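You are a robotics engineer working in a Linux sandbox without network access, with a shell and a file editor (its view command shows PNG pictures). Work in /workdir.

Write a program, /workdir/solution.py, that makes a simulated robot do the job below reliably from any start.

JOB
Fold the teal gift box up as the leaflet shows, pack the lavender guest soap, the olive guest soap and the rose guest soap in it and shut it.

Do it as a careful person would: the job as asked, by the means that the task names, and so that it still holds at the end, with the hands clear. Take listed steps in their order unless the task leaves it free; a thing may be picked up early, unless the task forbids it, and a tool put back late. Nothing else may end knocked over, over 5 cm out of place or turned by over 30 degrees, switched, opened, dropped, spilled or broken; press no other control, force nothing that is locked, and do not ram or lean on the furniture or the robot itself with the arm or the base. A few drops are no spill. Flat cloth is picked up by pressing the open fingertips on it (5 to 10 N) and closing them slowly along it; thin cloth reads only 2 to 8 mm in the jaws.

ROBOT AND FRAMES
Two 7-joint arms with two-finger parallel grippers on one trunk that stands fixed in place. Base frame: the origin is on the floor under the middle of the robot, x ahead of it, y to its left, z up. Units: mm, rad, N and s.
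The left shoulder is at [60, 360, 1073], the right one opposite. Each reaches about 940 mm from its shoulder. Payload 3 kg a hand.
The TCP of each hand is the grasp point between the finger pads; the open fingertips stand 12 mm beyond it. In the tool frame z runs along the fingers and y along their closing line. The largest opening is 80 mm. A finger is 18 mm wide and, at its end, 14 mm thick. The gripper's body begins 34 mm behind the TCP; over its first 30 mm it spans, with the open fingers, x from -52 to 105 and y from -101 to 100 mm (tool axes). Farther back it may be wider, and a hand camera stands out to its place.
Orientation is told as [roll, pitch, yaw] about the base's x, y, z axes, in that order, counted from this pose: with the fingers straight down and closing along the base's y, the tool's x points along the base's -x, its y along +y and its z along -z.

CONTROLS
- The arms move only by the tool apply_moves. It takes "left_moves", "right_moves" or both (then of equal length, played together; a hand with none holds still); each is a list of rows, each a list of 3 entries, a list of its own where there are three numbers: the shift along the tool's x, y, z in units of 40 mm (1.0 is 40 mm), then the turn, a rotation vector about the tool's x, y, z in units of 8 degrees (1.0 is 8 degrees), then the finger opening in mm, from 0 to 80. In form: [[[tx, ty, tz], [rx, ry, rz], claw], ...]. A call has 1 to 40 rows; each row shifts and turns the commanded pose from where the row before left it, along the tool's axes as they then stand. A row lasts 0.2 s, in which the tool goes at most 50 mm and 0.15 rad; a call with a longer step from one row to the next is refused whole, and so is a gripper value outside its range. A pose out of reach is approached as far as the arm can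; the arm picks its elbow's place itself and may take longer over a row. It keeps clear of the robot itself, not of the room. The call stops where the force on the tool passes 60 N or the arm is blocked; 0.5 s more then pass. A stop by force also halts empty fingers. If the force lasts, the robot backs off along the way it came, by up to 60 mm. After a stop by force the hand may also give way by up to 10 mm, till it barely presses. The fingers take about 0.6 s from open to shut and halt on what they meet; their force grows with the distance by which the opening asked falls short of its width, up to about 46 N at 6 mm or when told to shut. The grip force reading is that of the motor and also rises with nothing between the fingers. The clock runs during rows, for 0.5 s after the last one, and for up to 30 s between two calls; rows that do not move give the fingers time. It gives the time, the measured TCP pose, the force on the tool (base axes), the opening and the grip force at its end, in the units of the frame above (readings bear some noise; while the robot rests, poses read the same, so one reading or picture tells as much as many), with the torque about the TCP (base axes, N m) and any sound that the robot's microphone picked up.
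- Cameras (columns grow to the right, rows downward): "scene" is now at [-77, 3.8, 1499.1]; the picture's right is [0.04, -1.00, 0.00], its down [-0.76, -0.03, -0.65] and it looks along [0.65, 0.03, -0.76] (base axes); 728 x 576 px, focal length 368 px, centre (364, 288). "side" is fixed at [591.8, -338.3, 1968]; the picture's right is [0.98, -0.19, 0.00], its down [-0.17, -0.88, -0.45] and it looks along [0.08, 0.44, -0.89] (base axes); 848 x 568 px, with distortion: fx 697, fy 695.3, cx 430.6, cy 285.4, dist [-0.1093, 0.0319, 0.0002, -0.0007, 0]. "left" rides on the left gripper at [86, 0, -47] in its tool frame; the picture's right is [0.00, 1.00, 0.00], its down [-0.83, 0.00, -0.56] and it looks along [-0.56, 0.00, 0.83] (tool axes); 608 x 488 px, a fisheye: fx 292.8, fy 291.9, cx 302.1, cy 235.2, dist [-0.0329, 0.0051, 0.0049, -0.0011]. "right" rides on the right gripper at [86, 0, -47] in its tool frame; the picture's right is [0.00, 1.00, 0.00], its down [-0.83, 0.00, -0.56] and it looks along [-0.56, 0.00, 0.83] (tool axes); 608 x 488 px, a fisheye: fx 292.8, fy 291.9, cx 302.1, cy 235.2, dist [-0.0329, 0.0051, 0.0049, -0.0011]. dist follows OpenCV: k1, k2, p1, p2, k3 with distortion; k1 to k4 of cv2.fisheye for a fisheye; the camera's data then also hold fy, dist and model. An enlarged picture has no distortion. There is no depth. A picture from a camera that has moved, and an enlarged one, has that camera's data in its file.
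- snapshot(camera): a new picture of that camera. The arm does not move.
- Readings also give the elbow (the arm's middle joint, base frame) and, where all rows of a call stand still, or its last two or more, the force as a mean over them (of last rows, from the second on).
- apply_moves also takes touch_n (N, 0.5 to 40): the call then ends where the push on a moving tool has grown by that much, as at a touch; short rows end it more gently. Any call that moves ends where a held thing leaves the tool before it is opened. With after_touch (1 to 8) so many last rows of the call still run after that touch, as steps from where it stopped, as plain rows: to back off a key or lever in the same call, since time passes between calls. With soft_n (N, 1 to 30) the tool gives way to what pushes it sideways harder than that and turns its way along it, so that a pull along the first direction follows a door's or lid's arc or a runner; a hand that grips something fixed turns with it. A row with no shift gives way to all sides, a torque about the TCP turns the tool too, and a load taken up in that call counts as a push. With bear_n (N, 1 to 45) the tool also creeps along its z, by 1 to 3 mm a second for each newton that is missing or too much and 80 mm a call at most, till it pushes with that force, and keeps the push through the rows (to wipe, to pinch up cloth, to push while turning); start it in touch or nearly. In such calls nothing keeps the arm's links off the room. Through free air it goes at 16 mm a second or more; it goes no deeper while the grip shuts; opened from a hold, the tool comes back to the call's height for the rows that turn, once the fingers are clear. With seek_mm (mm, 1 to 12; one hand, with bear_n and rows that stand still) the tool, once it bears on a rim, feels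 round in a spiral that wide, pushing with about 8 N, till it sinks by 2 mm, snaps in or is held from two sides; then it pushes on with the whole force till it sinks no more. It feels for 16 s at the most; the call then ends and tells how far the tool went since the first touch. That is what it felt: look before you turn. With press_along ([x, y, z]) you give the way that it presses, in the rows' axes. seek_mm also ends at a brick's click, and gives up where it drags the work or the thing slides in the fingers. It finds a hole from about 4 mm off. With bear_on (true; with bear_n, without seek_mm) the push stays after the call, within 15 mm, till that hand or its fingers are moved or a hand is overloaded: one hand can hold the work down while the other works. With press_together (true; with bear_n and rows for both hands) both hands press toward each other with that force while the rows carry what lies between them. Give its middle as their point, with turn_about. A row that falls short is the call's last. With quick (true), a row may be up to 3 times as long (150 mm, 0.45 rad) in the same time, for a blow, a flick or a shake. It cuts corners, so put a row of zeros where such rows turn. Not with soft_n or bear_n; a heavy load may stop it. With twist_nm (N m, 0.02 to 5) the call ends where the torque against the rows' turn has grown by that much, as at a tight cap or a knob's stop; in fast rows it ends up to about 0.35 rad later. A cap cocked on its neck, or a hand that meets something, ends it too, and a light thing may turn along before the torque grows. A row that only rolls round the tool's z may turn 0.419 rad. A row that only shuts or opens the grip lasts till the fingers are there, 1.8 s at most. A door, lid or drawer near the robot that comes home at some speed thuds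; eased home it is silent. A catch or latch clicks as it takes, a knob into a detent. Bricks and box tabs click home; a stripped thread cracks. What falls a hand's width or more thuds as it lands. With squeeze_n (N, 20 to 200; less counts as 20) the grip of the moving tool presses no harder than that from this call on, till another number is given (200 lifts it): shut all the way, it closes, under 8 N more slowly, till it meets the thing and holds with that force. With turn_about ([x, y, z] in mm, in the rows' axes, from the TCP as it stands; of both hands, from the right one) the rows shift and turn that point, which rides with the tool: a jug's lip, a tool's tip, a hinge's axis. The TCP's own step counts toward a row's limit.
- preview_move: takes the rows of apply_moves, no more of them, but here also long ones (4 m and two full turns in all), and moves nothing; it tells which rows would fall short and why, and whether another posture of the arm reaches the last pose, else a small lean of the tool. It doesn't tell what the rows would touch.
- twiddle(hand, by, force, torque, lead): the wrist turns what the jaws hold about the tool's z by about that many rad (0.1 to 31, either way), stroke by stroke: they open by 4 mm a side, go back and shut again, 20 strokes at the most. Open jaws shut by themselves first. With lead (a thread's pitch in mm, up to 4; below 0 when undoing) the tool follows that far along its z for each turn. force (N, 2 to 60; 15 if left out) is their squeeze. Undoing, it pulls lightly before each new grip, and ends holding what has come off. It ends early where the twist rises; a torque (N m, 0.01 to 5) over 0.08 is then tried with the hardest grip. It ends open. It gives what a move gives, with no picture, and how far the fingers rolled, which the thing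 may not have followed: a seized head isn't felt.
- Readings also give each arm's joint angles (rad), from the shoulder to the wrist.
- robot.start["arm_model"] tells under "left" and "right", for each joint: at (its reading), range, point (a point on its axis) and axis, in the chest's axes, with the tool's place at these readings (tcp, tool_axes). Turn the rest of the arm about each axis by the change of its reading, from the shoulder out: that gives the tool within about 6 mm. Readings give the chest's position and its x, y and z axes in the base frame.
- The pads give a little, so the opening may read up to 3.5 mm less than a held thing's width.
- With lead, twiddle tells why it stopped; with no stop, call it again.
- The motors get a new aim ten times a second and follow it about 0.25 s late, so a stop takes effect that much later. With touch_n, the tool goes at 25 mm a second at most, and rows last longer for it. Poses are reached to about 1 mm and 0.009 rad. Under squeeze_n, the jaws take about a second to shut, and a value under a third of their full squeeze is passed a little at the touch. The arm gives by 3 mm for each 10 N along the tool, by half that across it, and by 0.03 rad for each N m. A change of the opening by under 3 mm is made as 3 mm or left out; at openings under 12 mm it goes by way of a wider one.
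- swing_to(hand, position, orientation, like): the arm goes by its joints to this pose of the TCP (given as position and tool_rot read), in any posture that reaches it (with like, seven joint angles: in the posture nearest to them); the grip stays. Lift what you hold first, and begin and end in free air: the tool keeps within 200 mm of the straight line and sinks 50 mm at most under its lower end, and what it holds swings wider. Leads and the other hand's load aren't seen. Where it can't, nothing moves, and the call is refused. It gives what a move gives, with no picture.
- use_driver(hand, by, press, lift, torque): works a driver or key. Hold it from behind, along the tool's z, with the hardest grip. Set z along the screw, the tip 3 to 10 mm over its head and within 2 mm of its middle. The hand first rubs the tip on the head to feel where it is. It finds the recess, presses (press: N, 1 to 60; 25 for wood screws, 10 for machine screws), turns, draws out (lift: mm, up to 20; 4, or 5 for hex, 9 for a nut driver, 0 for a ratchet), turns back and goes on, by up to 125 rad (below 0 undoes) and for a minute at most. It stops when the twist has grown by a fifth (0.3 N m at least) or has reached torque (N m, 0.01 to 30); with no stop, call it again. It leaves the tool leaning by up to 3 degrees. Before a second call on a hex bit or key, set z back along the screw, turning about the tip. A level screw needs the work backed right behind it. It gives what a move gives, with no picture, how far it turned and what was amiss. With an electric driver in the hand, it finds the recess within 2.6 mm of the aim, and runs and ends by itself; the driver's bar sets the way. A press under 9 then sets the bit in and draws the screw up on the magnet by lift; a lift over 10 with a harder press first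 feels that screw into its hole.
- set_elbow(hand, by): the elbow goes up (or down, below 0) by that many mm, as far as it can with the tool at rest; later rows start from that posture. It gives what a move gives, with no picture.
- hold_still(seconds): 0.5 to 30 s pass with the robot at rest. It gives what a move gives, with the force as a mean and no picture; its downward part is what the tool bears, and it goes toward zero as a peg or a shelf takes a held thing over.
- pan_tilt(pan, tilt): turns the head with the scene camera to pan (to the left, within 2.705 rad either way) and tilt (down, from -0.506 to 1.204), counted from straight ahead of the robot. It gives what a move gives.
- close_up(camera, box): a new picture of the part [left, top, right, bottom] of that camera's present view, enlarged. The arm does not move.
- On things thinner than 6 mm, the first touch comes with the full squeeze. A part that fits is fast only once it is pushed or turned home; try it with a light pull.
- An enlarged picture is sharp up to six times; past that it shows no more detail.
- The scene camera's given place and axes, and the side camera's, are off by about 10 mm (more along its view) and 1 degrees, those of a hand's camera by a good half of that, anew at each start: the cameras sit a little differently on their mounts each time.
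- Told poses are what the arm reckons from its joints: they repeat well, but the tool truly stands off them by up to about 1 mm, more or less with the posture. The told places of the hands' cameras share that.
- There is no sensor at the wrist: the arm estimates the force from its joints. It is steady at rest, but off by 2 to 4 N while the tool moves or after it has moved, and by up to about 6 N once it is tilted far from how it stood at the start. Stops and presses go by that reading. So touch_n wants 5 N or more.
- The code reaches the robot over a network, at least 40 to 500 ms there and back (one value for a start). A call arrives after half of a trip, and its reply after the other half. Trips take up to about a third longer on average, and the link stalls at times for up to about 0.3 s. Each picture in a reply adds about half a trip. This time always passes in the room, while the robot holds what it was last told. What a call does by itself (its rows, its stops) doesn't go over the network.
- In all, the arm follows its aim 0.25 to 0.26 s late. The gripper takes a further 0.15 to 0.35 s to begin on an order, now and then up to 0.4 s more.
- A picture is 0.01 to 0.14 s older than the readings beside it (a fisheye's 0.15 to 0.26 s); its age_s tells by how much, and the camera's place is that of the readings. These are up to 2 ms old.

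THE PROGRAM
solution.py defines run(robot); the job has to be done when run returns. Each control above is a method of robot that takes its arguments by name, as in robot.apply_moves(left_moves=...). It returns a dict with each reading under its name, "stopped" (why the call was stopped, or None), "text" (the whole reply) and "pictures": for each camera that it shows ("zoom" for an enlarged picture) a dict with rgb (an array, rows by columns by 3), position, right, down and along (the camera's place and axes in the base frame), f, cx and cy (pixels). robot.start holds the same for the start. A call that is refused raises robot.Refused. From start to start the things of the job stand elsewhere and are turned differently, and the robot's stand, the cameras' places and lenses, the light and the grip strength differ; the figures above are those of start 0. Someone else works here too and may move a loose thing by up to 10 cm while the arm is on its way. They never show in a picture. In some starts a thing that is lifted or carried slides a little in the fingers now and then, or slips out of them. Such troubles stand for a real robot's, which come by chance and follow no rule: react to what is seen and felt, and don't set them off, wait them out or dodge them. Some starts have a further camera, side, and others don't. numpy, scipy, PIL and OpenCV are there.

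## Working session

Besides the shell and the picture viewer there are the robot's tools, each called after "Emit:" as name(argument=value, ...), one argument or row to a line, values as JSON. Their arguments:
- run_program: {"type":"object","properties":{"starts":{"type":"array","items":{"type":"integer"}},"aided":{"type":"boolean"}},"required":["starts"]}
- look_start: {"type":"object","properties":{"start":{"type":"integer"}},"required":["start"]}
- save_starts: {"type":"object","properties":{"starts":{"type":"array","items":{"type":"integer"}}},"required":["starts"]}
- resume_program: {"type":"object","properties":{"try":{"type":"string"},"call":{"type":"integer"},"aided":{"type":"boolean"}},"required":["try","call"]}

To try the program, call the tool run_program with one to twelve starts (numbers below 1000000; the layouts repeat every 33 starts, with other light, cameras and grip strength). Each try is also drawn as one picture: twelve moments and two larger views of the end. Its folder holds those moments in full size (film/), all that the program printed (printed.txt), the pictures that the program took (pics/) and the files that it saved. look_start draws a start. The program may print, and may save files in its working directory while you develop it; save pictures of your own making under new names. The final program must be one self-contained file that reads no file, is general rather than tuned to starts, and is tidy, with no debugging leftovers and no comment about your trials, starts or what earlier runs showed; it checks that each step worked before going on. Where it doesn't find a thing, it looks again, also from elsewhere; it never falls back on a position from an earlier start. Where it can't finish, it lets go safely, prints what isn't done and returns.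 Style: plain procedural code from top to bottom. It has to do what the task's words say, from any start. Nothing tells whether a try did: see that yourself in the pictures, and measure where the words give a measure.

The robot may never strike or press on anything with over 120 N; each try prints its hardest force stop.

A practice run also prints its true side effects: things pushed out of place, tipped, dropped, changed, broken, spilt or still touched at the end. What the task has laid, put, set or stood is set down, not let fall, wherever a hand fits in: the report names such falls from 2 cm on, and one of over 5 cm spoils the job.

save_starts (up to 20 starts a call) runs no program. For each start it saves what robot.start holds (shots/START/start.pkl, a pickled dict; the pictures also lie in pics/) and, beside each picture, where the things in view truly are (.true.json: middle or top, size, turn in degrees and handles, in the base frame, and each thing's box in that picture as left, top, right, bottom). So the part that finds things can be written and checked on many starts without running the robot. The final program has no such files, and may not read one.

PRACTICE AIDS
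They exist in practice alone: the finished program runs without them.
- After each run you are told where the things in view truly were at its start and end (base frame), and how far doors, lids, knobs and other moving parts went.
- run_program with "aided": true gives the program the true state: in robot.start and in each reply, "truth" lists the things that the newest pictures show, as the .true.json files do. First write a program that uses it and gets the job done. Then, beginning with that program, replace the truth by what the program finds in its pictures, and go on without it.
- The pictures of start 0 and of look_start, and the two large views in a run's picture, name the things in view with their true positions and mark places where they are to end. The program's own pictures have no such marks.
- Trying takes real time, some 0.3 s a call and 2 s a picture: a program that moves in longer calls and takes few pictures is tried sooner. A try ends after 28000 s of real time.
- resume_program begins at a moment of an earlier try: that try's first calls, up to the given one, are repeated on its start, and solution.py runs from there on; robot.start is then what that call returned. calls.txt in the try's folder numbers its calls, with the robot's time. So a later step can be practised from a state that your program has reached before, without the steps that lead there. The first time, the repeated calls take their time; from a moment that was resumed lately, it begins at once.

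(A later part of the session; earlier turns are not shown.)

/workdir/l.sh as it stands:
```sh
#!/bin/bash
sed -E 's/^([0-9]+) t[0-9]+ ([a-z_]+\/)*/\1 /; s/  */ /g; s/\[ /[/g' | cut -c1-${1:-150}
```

Emit:
resume_program(
  try="036_start7",
  call=217,
  aided=true,
)

```text
start 7: the program ran to its end; ended at 621 s after 36 calls; force stops 0; side effects: none; picture: runs/037_start7/film.png
truly, at the start (base frame, mm): teal gift box middle [696.0, 344.0, 750.0], turned 43.0 degrees; lavender guest soap middle [761.0, -45.0, 769.0], turned 19.0 degrees; teal gift box inside top [695.0, 345.0, 751.0], turned 43.0 degrees; olive guest soap middle [741.0, 25.0, 769.0], turned 16.0 degrees; rose guest soap middle [721.0, 94.0, 769.0], turned 13.0 degrees; teal gift box left lid wing middle [501.0, 392.0, 750.0], turned to 0.0 degrees (shut 90.0, open 0.0); teal gift box lid middle [582.0, 465.0, 750.0], turned to -0.0 degrees (shut 90.0, open 0.0); teal gift box lid flap middle [530.0, 520.0, 750.0], turned to 0.0 degrees (shut 90.0, open 0.0); teal gift box back wall middle [637.0, 407.0, 750.0], turned to -0.0 degrees (shut 90.0, open 0.0); teal gift box left back ear middle [550.0, 323.0, 750.0], turned to 0.0 degrees (shut 90.0, open 0.0); teal gift box right lid wing middle [660.0, 542.0, 750.0], turned to 0.0 degrees (shut 90.0, open 0.0); teal gift box left side middle [609.0, 261.0, 750.0], turned to 0.0 degrees (shut 90.0, open 0.0); teal gift box right back ear middle [725.0, 489.0, 750.0], turned to 0.0 degrees (shut 90.0, open 0.0); teal gift box right side middle [784.0, 427.0, 750.0], turned to 0.0 degrees (shut 90.0, open 0.0); hand towel middle [710.0, -305.0, 1181.0], its own corners [[589.0, -321.0, 1053.0], [828.0, -304.0, 1055.0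], [823.0, -281.0, 1063.0], [592.0, -309.0, 1064.0]], 6% lying open; teal gift box front wall middle [755.0, 282.0, 750.0], turned to -0.0 degrees (shut 90.0, open 0.0)
truly, at the end (base frame, mm): teal gift box middle [703.0, 364.0, 791.0], turned 110.0 degrees; lavender guest soap middle [767.0, -48.0, 769.0], turned 15.0 degrees; teal gift box inside top [700.0, 363.0, 791.0], turned 110.0 degrees; olive guest soap middle [752.0, 22.0, 769.0], turned 12.0 degrees; rose guest soap middle [736.0, 93.0, 769.0], turned 9.0 degrees; teal gift box right lid wing middle [521.0, 415.0, 750.0], turned to 0.2 degrees (shut 90.0, open 0.0); teal gift box lid flap middle [490.0, 287.0, 750.0], turned to 0.0 degrees (shut 90.0, open 0.0); teal gift box right side middle [654.0, 450.0, 809.0], turned to 89.1 degrees (shut 90.0, open 0.0); teal gift box right back ear middle [622.0, 409.0, 769.0], turned to 87.8 degrees (shut 90.0, open 0.0); teal gift box lid middle [561.0, 313.0, 750.0], turned to 0.0 degrees (shut 90.0, open 0.0); teal gift box right front ear middle [705.0, 437.0, 849.0], turned to 89.6 degrees (shut 90.0, open 0.0); teal gift box back wall middle [637.0, 340.0, 750.0], turned to 42.3 degrees (shut 90.0, open 0.0); teal gift box wall top middle [713.0, 368.0, 866.0], turned to 85.4 degrees (shut 90.0, open 0.0); teal gift box inner wall middle [725.0, 372.0, 846.0], turned to 93.7 degrees (shut 90.0, open 0.0); teal gift box front wall middle [730.0, 374.0, 851.0], turned to 89.4 degrees (shut 90.0, open 0.0); hand towel middle [710.0, -305.0, 1181.0], its own corners [[589.0, -321.0, 1053.0], [828.0, -304.0, 1055.0], [823.0, -281.0, 1063.0], [592.0, -309.0, 1064.0]], 6% lying open
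truly, parts that move: teal gift box left lid wing turns from 90 (shut) to 0 (open) degrees: 0 at the start, 0 to 0.1 on the way, 0.1 at the end; teal gift box lid turns from 90 (shut) to 0 (open) degrees: -0 at the start, -0 to 0.2 on the way, 0 at the end; teal gift box lid flap turns from 90 (shut) to 0 (open) degrees: 0 at the start, 0 to 0 on the way, 0 at the end; teal gift box back wall turns from 90 (shut) to 0 (open) degrees: -0 at the start, -0.2 to 90.5 on the way, 42.3 at the end; teal gift box left back ear turns from 90 (shut) to 0 (open) degrees: 0 at the start, 0 to 90 on the way, 86.1 at the end; teal gift box right lid wing turns from 90 (shut) to 0 (open) degrees: 0 at the start, 0 to 0.2 on the way, 0.2 at the end; teal gift box left side turns from 90 (shut) to 0 (open) degrees: 0 at the start, 0 to 90 on the way, 89.1 at the end; teal gift box right back ear turns from 90 (shut) to 0 (open) degrees: 0 at the start, -1 to 151.6 on the way, 87.8 at the end
```

```bash
cd /workdir; tail -n +2 $(ls -d runs/* | tail -1)/log.txt | grep -E '=|##|STOP|HEARD' | ./l.sh
```

```text
219 travel L [-0.3 -58. 69. ] F [0 3 1] g40.0 LID=0
222 carry_tray L [-1.4 -58.5 31.4] F [2 0 1] g9.7 box=(569,100,751,5,0) lave=(767,-48,769,15,0) oliv=(752,22,769,12,0) rose=(736,93,769,9,0) soap=(752
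226 travel L [-182.8 428.1 199.9] F [2 1 2] g39.7 RW=0 FL=0
## look 0.94 227 t561 [569. 99. 5.] err [-0.3 -1. -0.3 -0.4] FW=130/89
230 grip L [0.1 -57. 30.6] F [2 1 0] g9.7 IW=93
231 carry_tray L [0.5 94.4 121.3] F [2 0 4] g9.7 LBE=90 RBE=90 BW=90 box=(565,164,811,5,90)
232 wait WT=86
233 carry_tray L [-0.5 -4.9 104. ] F [0 1 2] g9.7 LBE=86 RBE=88 BW=42 box=(567,118,791,4,42)
234 carry_tray L [-0.7 -4.1 104.2] F [0 0 3] g9.7 box=(702,364,791,110,42)
## look 0.14 tipped 239 t597 [739. 373. 109.] err [24.1 5. -4.2 -0.6] FW=130/89 BW=0/42
## look 0.22 tipped 241 t597 [3378. -1674. -95.] err [2688. -2038.9 -2.7 154.8] FW=130/89 BW=0/42
## look 0.14 tipped 245 t605 [747. 378. 109.] err [36.5 11.4 -11.1 -0.7] FW=130/89 BW=0/42
## look 0.04 tipped 249 t614 [742. 406. 109.] err [32.6 39.5 -13.8 -0.9] FW=130/89 BW=0/42
## look 0.15 tipped 253 t621 [759. 382. 109.] err [52.1 16.6 -18.6 -0.6] FW=130/89 BW=0/42
## STUCK the box is not to be seen as it should be
```

```bash
cd /workdir && ls && wc src/*.py && cat src/p1_base.py src/p2_vision.py
```

```text
b.sh
dev
l.sh
pics
r.sh
runs
shots
solution.py
src
start0
tools_truth.py
      35      119     2427 src/d1.py
      13       66      768 src/m1.py
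       6    12375 13104361 src/m2.py
     265     1357    10519 src/p1_base.py
     179      930     8018 src/p2_vision.py
     146      999     7611 src/p3_table.py
      96      458     3930 src/p4_look.py
     193     1238     8834 src/p5_walls.py
     130      645     5148 src/p6_lid.py
     136      895     6791 src/p7_soaps.py
      40      252     3275 src/tail.py
    1239    19334 13161682 total
"""Folds the teal gift box as its leaflet shows, packs the three guest soaps in it and shuts it.

Lengths are in mm and angles in degrees. The box's frame has its origin under the middle of the
box's floor, with x along the long side, y toward the lid and z up.
"""
from functools import partial
from itertools import product
from types import SimpleNamespace

import cv2
import numpy as np
from scipy.spatial.transform import Rotation

HANDS = ("left", "right")
SHOULDER = {"left": np.array([60.0, 360.0]), "right": np.array([60.0, -360.0])}
PARK = {"left": (350.0, 510.0), "right": (345.0, -290.0)}
UP = np.array([0.0, 0.0, 1.0])
TIP = (0.0, 0.0, 12.0)  # between the fingertips, in the tool's frame
FINGER_HALF_WIDTH = 8.7
FINGER_THICKNESS = 13.0

S = SimpleNamespace()  # the robot, its last readings and what is known of the things


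class Stuck(Exception):
    """A step cannot go on."""


# ---------------------------------------------------------------- geometry

def cos(angle):
    return np.cos(np.radians(angle))


def sin(angle):
    return np.sin(np.radians(angle))


def toward(heading):
    return np.stack([cos(heading), sin(heading), np.zeros_like(heading)], -1)


def heading_of(vector):
    return np.degrees(np.arctan2(vector[..., 1], vector[..., 0]))


def wrap(angle, period=360):
    return (angle + period / 2) % period - period / 2


def length(vector):
    return np.linalg.norm(vector, axis=-1)


def frame(place=(0, 0, 0), turn=(0, 0, 0)):
    matrix = np.eye(4)
    matrix[:3, :3] = Rotation.from_rotvec(np.radians(turn)).as_matrix()
    matrix[:3, 3] = place
    return matrix


def turned_about(point, turn):
    return frame(point, turn) @ frame(-np.asarray(point))


def turn_of(matrix):
    return np.degrees(Rotation.from_matrix(matrix[:3, :3]).as_rotvec())


def carried(matrix, points):
    return np.asarray(points) @ matrix[:3, :3].T + matrix[:3, 3]


# ---------------------------------------------------------------- the box

CARD = 3.0
BACK_CREASE = np.array([0.0, 61.7, 1.5])
LID_CREASE = np.array([0.0, 61.7, 49.5])  # with the back wall up
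FRONT = -58.0  # y of the middle of the finished front wall
RIM = 51.0
BALANCE = np.array([0.0, 46.0, 0.0])  # the flat blank's centre of mass
SIDES = {"left": -1, "right": 1}


def make_panels():
    """Each panel's parent, a point of its crease, the way it points and its outline, all as laid flat."""
    def whole(half):
        return half + [(-x, y) for x, y in reversed(half)]

    panels = {
        "floor": (None, (0, 0), (0, 1), whole([(96.5, -61.6), (96.5, 61.7)])),
        "front wall": ("floor", (0, -61.6), (0, -1), whole([(96.5, -109.6), (96.5, -61.6)])),
        "wall top": ("front wall", (0, -109.6), (0, -1), whole([(93.8, -116.4), (93.8, -109.6)])),
        "inner wall": ("wall top", (0, -116.4), (0, -1),
                       whole([(35, -162.2), (38, -165), (68, -165), (71, -162.2), (91, -162.2), (93.8, -116.4)])),
        "back wall": ("floor", (0, 61.7), (0, 1), whole([(96.5, 61.7), (96.5, 109.7)])),
        "lid": ("back wall", (0, 109.7), (0, 1), whole([(92, 109.7), (92, 222.7)])),
        "flap": ("lid", (0, 222.7), (0, 1), whole([(87, 222.7), (75, 262.7)])),
    }
    for side, s in SIDES.items():
        for part, parent, crease, out, outline in (
                ("side", "floor", (96.5, 0), (1, 0), [(96.5, -58.2), (144.4, -58.2), (144.4, 58.2), (96.5, 58.2)]),
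                ("front ear", f"{side} side", (120, -58.2), (0, -1),
                 [(99.5, -58.2), (99.5, -117.8), (132.6, -117.8), (142.5, -98), (142.5, -58.2)]),
                ("back ear", f"{side} side", (120, 58.2), (0, 1),
                 [(142.5, 58.2), (142.5, 94), (132.6, 114), (99.5, 114), (99.5, 58.2)]),
                ("wing", "lid", (92, 180), (1, 0),
                 [(92, 115), (103, 119), (118, 135), (129, 154), (132, 165), (132, 200.5), (92, 216.5)])):
            panels[f"{side} {part}"] = (parent, (s * crease[0], crease[1]), (s * out[0], out[1]),
                                        [(s * x, y) for x, y in outline[::s]])
    return panels


PANELS = make_panels()


def ground_frame():
    """The box's frame as it would be with the floor on the table."""
    return frame((S.box["x"], S.box["y"], S.box["z"]), (0, 0, S.box["yaw"]))


def tray_frame():
    """The frame of the box's floor, which may be tipped up about the back wall's crease."""
    return ground_frame() @ turned_about(BACK_CREASE, (-S.box["tipped"], 0, 0))


def box_faces():
    """Both faces of each panel in the base frame, anticlockwise as seen from outside."""
    placed = {None: tray_frame()}
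    faces = []
    for name, (parent, crease, out, outline) in PANELS.items():
        bend = S.box[name] + (S.box["tipped"] if name == "back wall" else 0)
        placed[name] = placed[parent] @ turned_about((*crease, CARD / 2), (bend * out[1], -bend * out[0], 0))
        under = np.pad(np.array(outline, float), ((0, 0), (0, 1)))
        faces += [carried(placed[name], under + CARD * UP), carried(placed[name], under[::-1])]
    return faces


# ---------------------------------------------------------------- moving

def tool(hand):
    matrix = frame(S.read[hand + "_position"])
    matrix[:3, :3] = Rotation.from_euler("xyz", S.read[hand + "_tool_rot"]).as_matrix() * [-1, 1, -1]
    return matrix


def where(hand, corner=TIP):
    """Where a corner of the hand is, in the box's frame."""
    return carried(np.linalg.inv(ground_frame()) @ tool(hand), corner)


def attitude(heading, lean=(0, 0)):
    """Tool axes with the fingers down, the camera toward the heading and the wrist leant toward x and y."""
    z = -np.array([*np.tan(np.radians(lean)), 1.0])
    z /= length(z)
    y = np.cross(z, toward(heading))
    y /= length(y)
    return np.column_stack([np.cross(y, z), y, z])


def spot(point, axes, opening, corner=TIP, within=None):
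    """A waypoint that puts a corner of the hand on a point of the box's frame, or of the frame given."""
    matrix = frame(np.asarray(point) - axes @ corner)
    matrix[:3, :3] = axes
    return (ground_frame() if within is None else within) @ matrix, opening


def shifted(hand, shift=(0, 0, 0), opening=None):
    """A waypoint at a shift, along the box's axes, from where the hand is aimed."""
    return frame(ground_frame()[:3, :3] @ shift) @ S.aim[hand], S.opening[hand] if opening is None else opening


def play(paths, **options):
    """Runs one row for each waypoint of each hand's path, and tells whether the hands got to the end."""
    moves = {}
    for hand, path in paths.items():
        rows = moves[hand + "_moves"] = []
        for pose, opening in path:
            step = np.linalg.inv(S.aim[hand]) @ pose
            rows.append([(step[:3, 3] / 40).tolist(), (turn_of(step) / 8).tolist(), float(opening)])
            S.aim[hand], S.opening[hand] = pose, opening
    S.read = S.robot.apply_moves(**moves, **options)
    S.clicks += str(S.read.get("heard", "")).count("click")
    arrived = not S.read["stopped"]
    for hand in paths:
        force = length(S.read[hand + "_ft_force"])
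        miss = np.linalg.inv(tool(hand)) @ S.aim[hand]
        arrived = arrived and length(miss[:3, 3]) < 5 + 0.35 * force and length(turn_of(miss)) < 5
        # Under a load the tool stands off its aim, and the next rows count from the aim.
        if not arrived or force < 5 or "bear_n" in options:
            S.aim[hand] = tool(hand)
    return arrived


def move(hand, *waypoints, step=35, **options):
    """Goes straight from waypoint to waypoint, and tells whether the hand got to the end."""
    path, last = [], S.aim[hand]
    for pose, opening in waypoints:
        leg = np.linalg.inv(last) @ pose
        shift, turn = leg[:3, 3], turn_of(leg)
        rows = int(max(length(shift) / step, length(turn) / 8)) + 1
        path += [(last @ frame(shift * k / rows, turn * k / rows), opening) for k in range(1, rows + 1)]
        last = pose
    return all(play({hand: path[k:k + 40]}, **options) for k in range(0, len(path), 40))


def go(hand, *waypoints, **options):
    if not move(hand, *waypoints, **options):
        raise Stuck(f"the {hand} hand did not get where it was sent ({S.read['stopped'] or 'it fell short'})")


def grip(hand, opening, **options):
    """Opens or shuts the fingers and gives the opening that they came to."""
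    move(hand, shifted(hand, opening=opening), **options)
    return S.read[hand + "_gripper_width"]


def touch_down(hand, depth, step=1.5):
    if move(hand, shifted(hand, -depth * UP), step=step, touch_n=6) or not S.read["stopped"]:
        raise Stuck(f"the {hand} hand felt nothing under it")


def bear(hand, force, along=-UP, **options):
    """Presses along a direction of the box's frame."""
    along = tool(hand)[:3, :3].T @ ground_frame()[:3, :3] @ along
    play({hand: [shifted(hand)] * 6}, bear_n=force, press_along=along.tolist(), **options)


def wait(seconds):
    S.read = S.robot.hold_still(seconds=seconds)


def rise(hand, height):
    """Lifts the fingertips to a height over the table, first easing off what they press on."""
    if length(S.read[hand + "_ft_force"]) > 8:
        move(hand, shifted(hand, 20 * UP), step=8)
        S.aim[hand] = tool(hand)
    if where(hand)[2] < height - 5:
        move(hand, shifted(hand, (height - where(hand)[2]) * UP), step=20)


def wrist_turn(hand, pose):
    """How far the wrist is turned from the middle of its range."""
    return wrap(heading_of(pose[:3, 0]) - heading_of(SHOULDER[hand] - pose[:2, 3]) - 45 * SIDES[hand])


def travel(hand, waypoint, height=None):
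    """Goes up, across and down to a waypoint, with the wrist turning the way that its joint allows."""
    height = height or max(100, np.vstack(box_faces())[:, 2].max() - S.box["z"] + 50)
    rise(hand, height)
    start, (end, opening) = S.aim[hand], waypoint
    over = frame(max(0, S.box["z"] + height - carried(end, TIP)[2]) * UP) @ end
    turn = wrist_turn(hand, end) - wrist_turn(hand, start)
    turn += wrap(heading_of(end[:3, 0]) - heading_of(start[:3, 0]) - turn)
    halfway = frame((over[:3, 3] - start[:3, 3]) / 2) @ turned_about(start[:3, 3], turn / 2 * UP) @ start
    go(hand, *[(pose, opening) for pose in ([halfway] if abs(turn) > 120 else []) + [over, end]])


def park(*hands):
    """Takes the hands out of the scene camera's view of the work."""
    for hand in hands:
        if length(tool(hand)[:2, 3] - PARK[hand]) > 10:
            travel(hand, spot((*PARK[hand], S.box["z"] + 200), attitude(180), S.opening[hand], within=np.eye(4)))


# ---------------------------------------------------------------- seeing

def make_view(camera, picture):
    pose = frame(picture["position"])
    pose[:3, :3] = np.column_stack([picture["right"], picture["down"], picture["along"]])
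    rgb = cv2.GaussianBlur(picture["rgb"].astype(np.float32), (0, 0), 0.8)
    return SimpleNamespace(camera=camera, pose=pose, rgb=rgb, fisheye=picture.get("dist"),
                           focal=np.array([picture["f"], picture.get("fy", picture["f"])]),
                           centre=np.array([picture["cx"], picture["cy"]]) - 0.5)


def snapshot(camera):
    return make_view(camera, S.robot.snapshot(camera=camera)["pictures"][camera])


def close_up(points, margin):
    """An enlarged view from the scene camera round these points."""
    pixels = project(S.scene, points)
    margin = margin / scale(S.scene, points).mean()
    size = S.scene.rgb.shape[1::-1]
    box = np.clip([pixels.min(0) - margin, pixels.max(0) + margin], 0, size).astype(int)
    return make_view("scene", S.robot.close_up(camera="scene", box=box.ravel().tolist())["pictures"]["zoom"])


def camera_pose(view):
    mount = S.mount[view.camera]
    return view.pose @ frame(mount[:3], mount[3:])


def project(view, points):
    local = carried(np.linalg.inv(camera_pose(view)), points)
    across, depth = local[..., :2], local[..., 2:]
    if view.fisheye is None:
        return view.centre + view.focal * across / np.maximum(depth, 1)
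    radius = length(across)[..., None] + 1e-9
    angle = np.arctan2(radius, depth)
    return view.centre + view.focal * across / radius * angle * np.polyval([*view.fisheye[::-1], 1], angle ** 2)


def seen_at(view, pixel, z):
    """The point at this height that a pixel shows."""
    across = (pixel - view.centre) / view.focal
    if view.fisheye is not None:
        angles = np.linspace(0, 1.5, 100)
        angle = np.interp(length(across), angles * np.polyval([*view.fisheye[::-1], 1], angles ** 2), angles)
        across = across * np.tan(angle) / (length(across) + 1e-9)
    eye = camera_pose(view)
    ray = eye[:3, :3] @ [*across, 1]
    return eye[:3, 3] + ray * (eye[2, 3] - z) / max(-ray[2], 0.05)


def scale(view, points):
    """The mm that a pixel spans at these points."""
    return length(points - view.pose[:3, 3]) / view.focal[0]


def sample(image, pixels, outside=np.nan):
    pixels = pixels.astype(np.float32)
    return cv2.remap(image, pixels[..., 0], pixels[..., 1], cv2.INTER_LINEAR, borderValue=(outside,) * 3)


def tealness(rgb):
    """Above zero where the colour is the box's."""
    return rgb @ np.array([-1.42, 0.5, 0.5], np.float32)


def silhouette(view, faces):
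    mask = np.zeros(view.rgb.shape[:2], np.uint8)
    for face in faces:
        cv2.fillPoly(mask, [np.round(project(view, face) * 8).astype(np.int32)], 1, shift=3)
    return mask


def match_outline(view, field, shape, reach):
    """Pairs points on a shape's outline with the nearest places where the field falls through zero.

    Gives a function that tells how far each pair is apart, and the share of the outline that was found.
    """
    faces = shape()
    corners = np.vstack(faces)
    blends, first = [], 0
    for face in faces:
        if np.cross(face, np.roll(face, -1, 0)).sum(0) @ (view.pose[:3, 3] - face[0]) > 0:
            for k in range(len(face)):
                a, b = first + k, first + (k + 1) % len(face)
                count = int(length(corners[a] - corners[b]) / 4)
                blends += [(a, b, (j + 0.5) / count) for j in range(count)]
        first += len(face)
    a, b, part = (np.array(column) for column in zip(*blends))
    points = corners[a] + (corners[b] - corners[a]) * part[:, None]
    pixels, size = project(view, points), scale(view, points)
    along = project(view, points + (corners[b] - corners[a]) / 100) - pixels
    outward = along[:, ::-1] * [-1, 1] / length(along)[:, None]

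    def across(image, offsets):
        return sample(image, pixels[:, None] + (outward / size[:, None])[:, None] * offsets[:, None])

    on_outline = across(silhouette(view, faces).astype(np.float32), np.array([2.5, 6.0])).max(1) < 0.5
    offsets = np.linspace(-reach, reach, 41)
    profile = across(field, offsets)
    falls = (profile[:, :-1] > 0) & (profile[:, 1:] <= 0)
    found = np.flatnonzero(on_outline & falls.any(1))
    if len(found) == 0:
        return lambda: np.zeros(0), 0.0
    nearest = np.where(falls, abs(offsets[:-1]), np.inf).argmin(1)[found]
    # The edge itself lies at the middle of the field's fall.
    nearby = np.linspace(-4, 4, 17) * size[found, None] + offsets[nearest, None]
    profile = sample(field, pixels[found, None] + (outward / size[:, None])[found, None] * nearby[..., None], 0)
    fall = np.maximum(-np.diff(profile), 1e-3) ** 2
    seen = (fall * (nearby[:, 1:] + nearby[:, :-1]) / 2).sum(1) / fall.sum(1)

    def misses():
        now = np.vstack(shape())
        moved = project(view, now[a] + (now[b] - now[a]) * part[:, None]) - pixels
        return ((moved * outward).sum(1) * size)[found] - seen

    return misses, len(found) / max(1, on_outline.sum())


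def adjust(unknowns, measures, tolerance):
    """Changes the unknowns, each (holder, key, spread), till the measures are least, heeding no outliers."""
    guess = np.array([holder[key] for holder, key, _ in unknowns], float)
    stiffness = np.array([spread ** -2.0 for _, _, spread in unknowns])

    def misses(values):
        for (holder, key, _), value in zip(unknowns, values):
            holder[key] = value
        return np.concatenate([measure() for measure in measures])

    values = guess
    miss = misses(values)
    slopes = np.array([(misses(values + nudge) - miss) / 0.05 for nudge in 0.05 * np.eye(len(guess))])
    for _ in range(4):
        weighted = slopes / (1 + (miss / tolerance) ** 2)
        values = values - np.linalg.solve(weighted @ slopes.T + np.diag(stiffness),
                                          weighted @ miss + stiffness * (values - guess))
        miss = misses(values)


def fit(view, field, shape, unknowns, reach):
    """Fits a shape to a view, and gives the share of its outline that then agrees with the picture."""
    for width in np.geomspace(reach, 3, 7):
        adjust(unknowns, [match_outline(view, field, shape, width)[0]], width / 3)
    return match_outline(view, field, shape, 2.5)[1]


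def place_unknowns(thing):
    return [(thing, "x", 50), (thing, "y", 50), (thing, "yaw", 20)]


def overlap(view, faces, patch):
    mask = silhouette(view, faces) > 0
    return (mask & patch).sum() / max(1, (mask | patch).sum())


def search_box(view, know_height):
    """Lays the box, as it is folded now, on the teal patch of a view that is most like it."""
    teal = cv2.morphologyEx((tealness(view.rgb) > 0).astype(np.uint8), cv2.MORPH_CLOSE, np.ones((3, 3)))
    _, labels, stats, centres = cv2.connectedComponentsWithStats(teal)
    before, eye = dict(S.box), view.pose[2, 3]
    best = (0, before)
    for label in 1 + np.argsort(-stats[1:, cv2.CC_STAT_AREA])[:3]:
        for yaw in range(-180, 180, 8):
            S.box.update(zip("xy", seen_at(view, centres[label], before["z"])), z=before["z"], yaw=yaw)
            for _ in range(3):
                drawn = cv2.moments(silhouette(view, box_faces()), True)
                if drawn["m00"] == 0:
                    break
                middle = seen_at(view, np.array([drawn["m10"], drawn["m01"]]) / drawn["m00"], S.box["z"])
                if not know_height:
                    too_large = np.sqrt(drawn["m00"] / stats[label, cv2.CC_STAT_AREA])
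                    S.box["z"] = eye - np.clip((eye - S.box["z"]) * too_large, 450, 1100)
                for key, change in zip("xy", seen_at(view, centres[label], S.box["z"]) - middle):
                    S.box[key] += change
            best = max(best, (overlap(view, box_faces(), labels == label), dict(S.box)), key=lambda trial: trial[0])
    S.box.update(best[1] if best[0] > 0.7 else before)
    return best[0] > 0.7
```

```bash
cd /workdir && cat src/p3_table.py src/p4_look.py
```

```text
# ---------------------------------------------------------------- room on the table

CELL = 5
MAP_CORNER = np.array([100, -800])
MAP_SIZE = (220, 360)
BOARD_BORDER = 45  # the soaps' board, which looks much like the table, reaches this far beyond them
FRICTION_RADIUS = 150
# Points on the blank's edge to push at, with the heading into the card.
PUSH_POINTS = [(144.4, -35, 180), (144.4, 35, 180), (142.5, -80, 180), (142.5, 78, 180), (132, 183, 180),
               (0, -162.2, 90), (53, -165, 90), (0, 262.7, 270), (58, 262.7, 270)]

# What each stage needs: the box's yaw against the arms' line of approach, and points of the box's plan
# that have to be free, to lie on the table, and to be within reach of each wrist.
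BLANK = [(91, -165), (140, -112), (144, -40), (144, 35), (140, 110), (132, 200), (75, 263), (0, 263), (0, -165),
         (50, -80), (50, 0), (50, 90), (50, 180)]
ON_THE_WAY = {"room": BLANK, "support": [(60, 46), (35, -5), (35, 100)]}
FOR_WALLS = {"yaw": -90, "room": BLANK + [(180, -90), (180, 0), (180, 90), (70, -200)],
             "support": [(50, -38), (96, 0), (96, 220)],
             "left": [(-50, 98), (-165, 90), (-60, -58)], "right": [(65, 0), (150, 90), (60, -185)]}
TRAY = [(96, -62), (0, -62), (96, 30), (0, 30), (96, 110), (0, 150), (132, 200), (75, 263), (0, 263)]
FOR_WINGS = {"yaw": 90, "room": TRAY + [(170, 182), (60, 300)], "support": [(96, -30), (85, 215)],
             "left": [(0, 70), (150, 182), (40, 143)], "right": [(-108, 195), (-150, 182), (-60, 290)]}
FOR_LID = {"yaw": 0, "room": TRAY + [(40, -110), (0, 300)], "support": [(70, -62), (70, 200)],
           "left": [(45, 0), (-45, 0), (0, 330)], "right": [(45, 0), (-45, 0), (0, -200)]}


def distance_from(mask):
    return cv2.distanceTransform((~mask).astype(np.uint8), cv2.DIST_L2, 5) * CELL


def broad_parts(mask, width):
    return cv2.morphologyEx(mask.astype(np.uint8), cv2.MORPH_OPEN, np.ones((width, width)))


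def map_table():
    """Maps how far each place lies inside the table's edge, and how far from the other things on it."""
    cells = MAP_CORNER + CELL * np.indices(MAP_SIZE).T
    pixels = project(S.scene, np.insert(cells.astype(float), 2, S.box["z"], -1))
    from_box = distance_from(sample(silhouette(S.scene, box_faces()), pixels, 0) > 0)
    colour = np.log(cv2.blur(sample(S.scene.rgb, pixels, 0), (3, 3)) + 1)
    colour -= np.median(colour[(from_box > 15) & (from_box < 60)], 0)
    shade = colour.mean(-1)
    bare = (length(colour - shade[..., None]) < 0.12) & (shade > -0.35) | (from_box < 15)
    labels = cv2.connectedComponents(broad_parts(bare, 13), connectivity=4)[1]
    top = ((labels == np.median(labels[from_box == 0])) & (from_box > 50)).astype(np.uint8)
    top = cv2.fillConvexPoly(top, cv2.convexHull(cv2.findNonZero(top)), 1) > 0
    S.inside = distance_from(~top) - distance_from(top)
    S.room = distance_from(broad_parts((S.inside > 20) & ~bare, 6) > 0)


def mapped(table_map, points):
    cells = np.clip((points - MAP_CORNER) / CELL + 0.5, 0, np.array(MAP_SIZE) - 1).astype(int)
    return table_map[cells[..., 1], cells[..., 0]]


def box_place():
    return np.array([S.box["x"], S.box["y"], S.box["yaw"]])


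def laid(places, points):
    """Where points of the box's plan lie on the table, for each of its places (x, y, yaw)."""
    x, y, yaw = np.moveaxis(places, -1, 0)[..., None]
    a, b = np.asarray(points).T
    return np.stack([x + a * cos(yaw) - b * sin(yaw), y + a * sin(yaw) + b * cos(yaw)], -1)


def mirrored(points):
    return points + [(-x, y) for x, y in points]


def reach_margin(hand, points):
    distance = length(points - SHOULDER[hand])
    return np.minimum(np.minimum(790 - distance, distance - 300), points[..., 0] - 290)


def table_margin(places, needs):
    """By how many mm each place gives the room and the support that a stage of the work needs."""
    room = mapped(S.room, laid(places, mirrored(needs["room"]))).min(-1) - BOARD_BORDER
    return np.minimum(room, mapped(S.inside, laid(places, mirrored(needs["support"]))).min(-1) - 10)


def merit(places, needs):
    """How well each place suits a stage of the work: about its least margin in mm."""
    margins = [table_margin(places, needs), np.full(places.shape[:-1], 50)]
    margins += [reach_margin(hand, laid(places, needs[hand])).min(-1) for hand in HANDS]
    between_arms = np.mean([heading_of(places[..., :2] - SHOULDER[hand]) for hand in HANDS], 0)
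    askew = wrap(places[..., 2] - between_arms - needs["yaw"])
    return -8 * np.logaddexp.reduce(-np.array(margins) / 8) - (askew / 8) ** 2


def best_place(needs):
    """The best place for a stage of the work, with a free way to it."""
    places = np.mgrid[380:860:10, -250:500:10, -20:51:5].reshape(3, -1).T + [0, 0, needs["yaw"]]
    merits = merit(places, needs)
    way = places - box_place()
    way[:, 2] = wrap(way[:, 2])
    for part in (0.2, 0.4, 0.6, 0.8):
        room = mapped(S.room, laid(box_place() + part * way, mirrored(TRAY))).min(-1)
        merits += np.minimum(0, room - BOARD_BORDER - 10)
    return places[np.argmax(merits - length(way) / 100)].astype(float)


def push_result(contact, heading, distance):
    """How a push on a point of the flat blank shifts and turns it, in the box's frame."""
    arm = np.append(contact, 0) - BALANCE
    spin = np.cross(arm, toward(heading)) / FRICTION_RADIUS ** 2
    travel_of_middle = distance / length(toward(heading) + np.cross(spin, arm))
    turn = np.degrees(spin * travel_of_middle)
    result = frame(travel_of_middle * toward(heading + turn[2] / 2)) @ turned_about(BALANCE, turn)
    return np.append(result[:2, 3], turn[2])


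def plan_push(goal):
    """The first of the few pushes that bring the flat blank nearest to a place, or None if none would help."""
    pushes = [(contact, inward, inward + slant, distance)
              for x, y, normal in PUSH_POINTS for contact, inward in (((x, y), normal), ((-x, y), 180 - normal))
              for slant in (-20, 0, 20) for distance in (12, 25, 45, 75, 110)]
    fingers = np.array([contact - 25 * toward(inward)[:2] for contact, inward, _, _ in pushes])
    halves, results = (np.array([push_result(contact, heading, part * distance)
                                 for contact, _, heading, distance in pushes]) for part in (0.5, 1))

    def after(places, changes):
        return np.dstack([laid(places, changes[:, :2]), places[:, 2:] + changes[:, 2]])

    def remaining(places):
        off = places - goal
        return np.hypot(length(off[..., :2]), 2.6 * wrap(off[..., 2]))

    places, spent, firsts = box_place()[None], np.zeros(1), None
    best = (remaining(places)[0], None)
    for _ in range(7):
        ends = after(places, results)
        margin = np.minimum(table_margin(ends, ON_THE_WAY), table_margin(after(places, halves), ON_THE_WAY))
        starts = laid(places, fingers)
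        margin = np.minimum(margin, mapped(S.room, starts) - BOARD_BORDER)
        reach = np.minimum(reach_margin("left", starts), reach_margin("left", starts + ends[..., :2] - places[:, None, :2]))
        costs = (spent[:, None] + 5 + np.maximum(0, 30 - margin) ** 2 / 20 + 1000 * (reach < 10)).ravel()
        ends = ends.reshape(-1, 3)
        order = np.argsort(costs + remaining(ends))[:3000]
        order = order[np.sort(np.unique(np.round(ends[order] / [14, 14, 5]), axis=0, return_index=True)[1])][:100]
        firsts = order if firsts is None else firsts[order // len(pushes)]
        places, spent = ends[order], costs[order]
        best = min(best, (spent[0] + remaining(places)[0], pushes[firsts[0]]), key=lambda plan: plan[0])
    return best[1]


# ---------------------------------------------------------------- finding the box

def mount_unknowns(camera):
    return [(S.mount[camera], k, 10 if k < 3 else 1) for k in range(6)]


def fit_box(view, unknowns, reach):
    return fit(view, tealness(view.rgb), box_faces, unknowns, reach)


def box_close_up():
    return close_up(np.vstack(box_faces()), 60)


def view_from_above(hand, point, aside=0, turn=0, height=185):
    """A view of a point on the table from the hand's camera."""
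    out = point[:2] - SHOULDER[hand]
    heading = heading_of(out) + 180
    out = out + (85 * toward(heading + turn) + aside * toward(heading + 90))[:2]
    place = SHOULDER[hand] + out * np.clip(length(out), 330, 740) / length(out)
    travel(hand, spot((*place, S.box["z"] + height), attitude(heading + turn), 80, within=np.eye(4)))
    return snapshot(hand)


def views_of_the_table():
    """One view after another, for as long as something is not found."""
    S.scene = snapshot("scene")
    yield S.scene
    for hand, x, y in (("right", 560, -200), ("left", 650, 50), ("left", 600, 350)):
        yield view_from_above(hand, np.array([x, y]), height=230)
        park(hand)


def read_creases(view, panels):
    """Finds how far these panels are folded."""
    teal = tealness(view.rgb) > 0
    for name in panels:
        expected, scores = S.box[name], {}
        for S.box[name] in np.arange(expected + 16, -8, -8):
            scores[S.box[name]] = overlap(view, box_faces(), teal) - abs(S.box[name] - expected) / 20000
        S.box[name] = max(scores, key=scores.get)
    return fit_box(view, place_unknowns(S.box) + [(S.box, name, 3) for name in panels], 10)


def look(*panels):
    """Finds where the box is now, and how far these panels are folded."""
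    park(*HANDS)
    view = box_close_up()
    fit_box(view, place_unknowns(S.box), 30)
    if read_creases(view, panels) > 0.6:
        return
    for view in views_of_the_table():
        if search_box(view, True):
            park(*HANDS)
            view = box_close_up()
            fit_box(view, place_unknowns(S.box), 30)
            if read_creases(view, panels) > 0.5:
                return
    raise Stuck("the box is not to be seen as it should be")


def align_scene_camera():
    """Corrects the scene camera's place so that it shows the box where the left hand's camera did."""
    park(*HANDS)
    view = box_close_up()
    fit_box(view, mount_unknowns("scene")[3:], 45)
    return fit_box(view, mount_unknowns("scene"), 10) > 0.6


def survey():
    """Finds the flat blank, feels the table's height, and uses the blank to correct the cameras' places."""
    S.mount = {camera: np.zeros(6) for camera in ("scene", *HANDS)}
    park(*HANDS)
    if not any(search_box(view, view.camera != "scene") for view in views_of_the_table()):
        raise Stuck("the flat box is nowhere to be seen")
    park(*HANDS)
    first_view = box_close_up()
    fit_box(first_view, place_unknowns(S.box) + [(S.box, "z", 50)], 15)
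    middle = carried(ground_frame(), BALANCE)
    travel("left", spot(middle + 70 * UP, attitude(180), 0, within=np.eye(4)))
    touch_down("left", 120, step=4)
    rise("left", where("left")[2] + 8)
    touch_down("left", 30, step=1)
    S.box["z"] += where("left")[2] - CARD - 0.6

    views = [view_from_above("left", middle, aside, turn) for aside, turn in ((100, 50), (-100, 50), (0, -110))]
    fit_box(views[2], place_unknowns(S.box), 45)
    for width in np.geomspace(25, 3, 8):
        matches = [match_outline(view, tealness(view.rgb), box_faces, width) for view in views]
        adjust(place_unknowns(S.box) + mount_unknowns("left"), [misses for misses, _ in matches], width / 3)
    if (min(share for _, share in matches) < 0.5 or not align_scene_camera()
            or match_outline(first_view, tealness(first_view.rgb), box_faces, 8)[1] < 0.6):
        raise Stuck("the views of the flat box do not agree")
    map_table()
```

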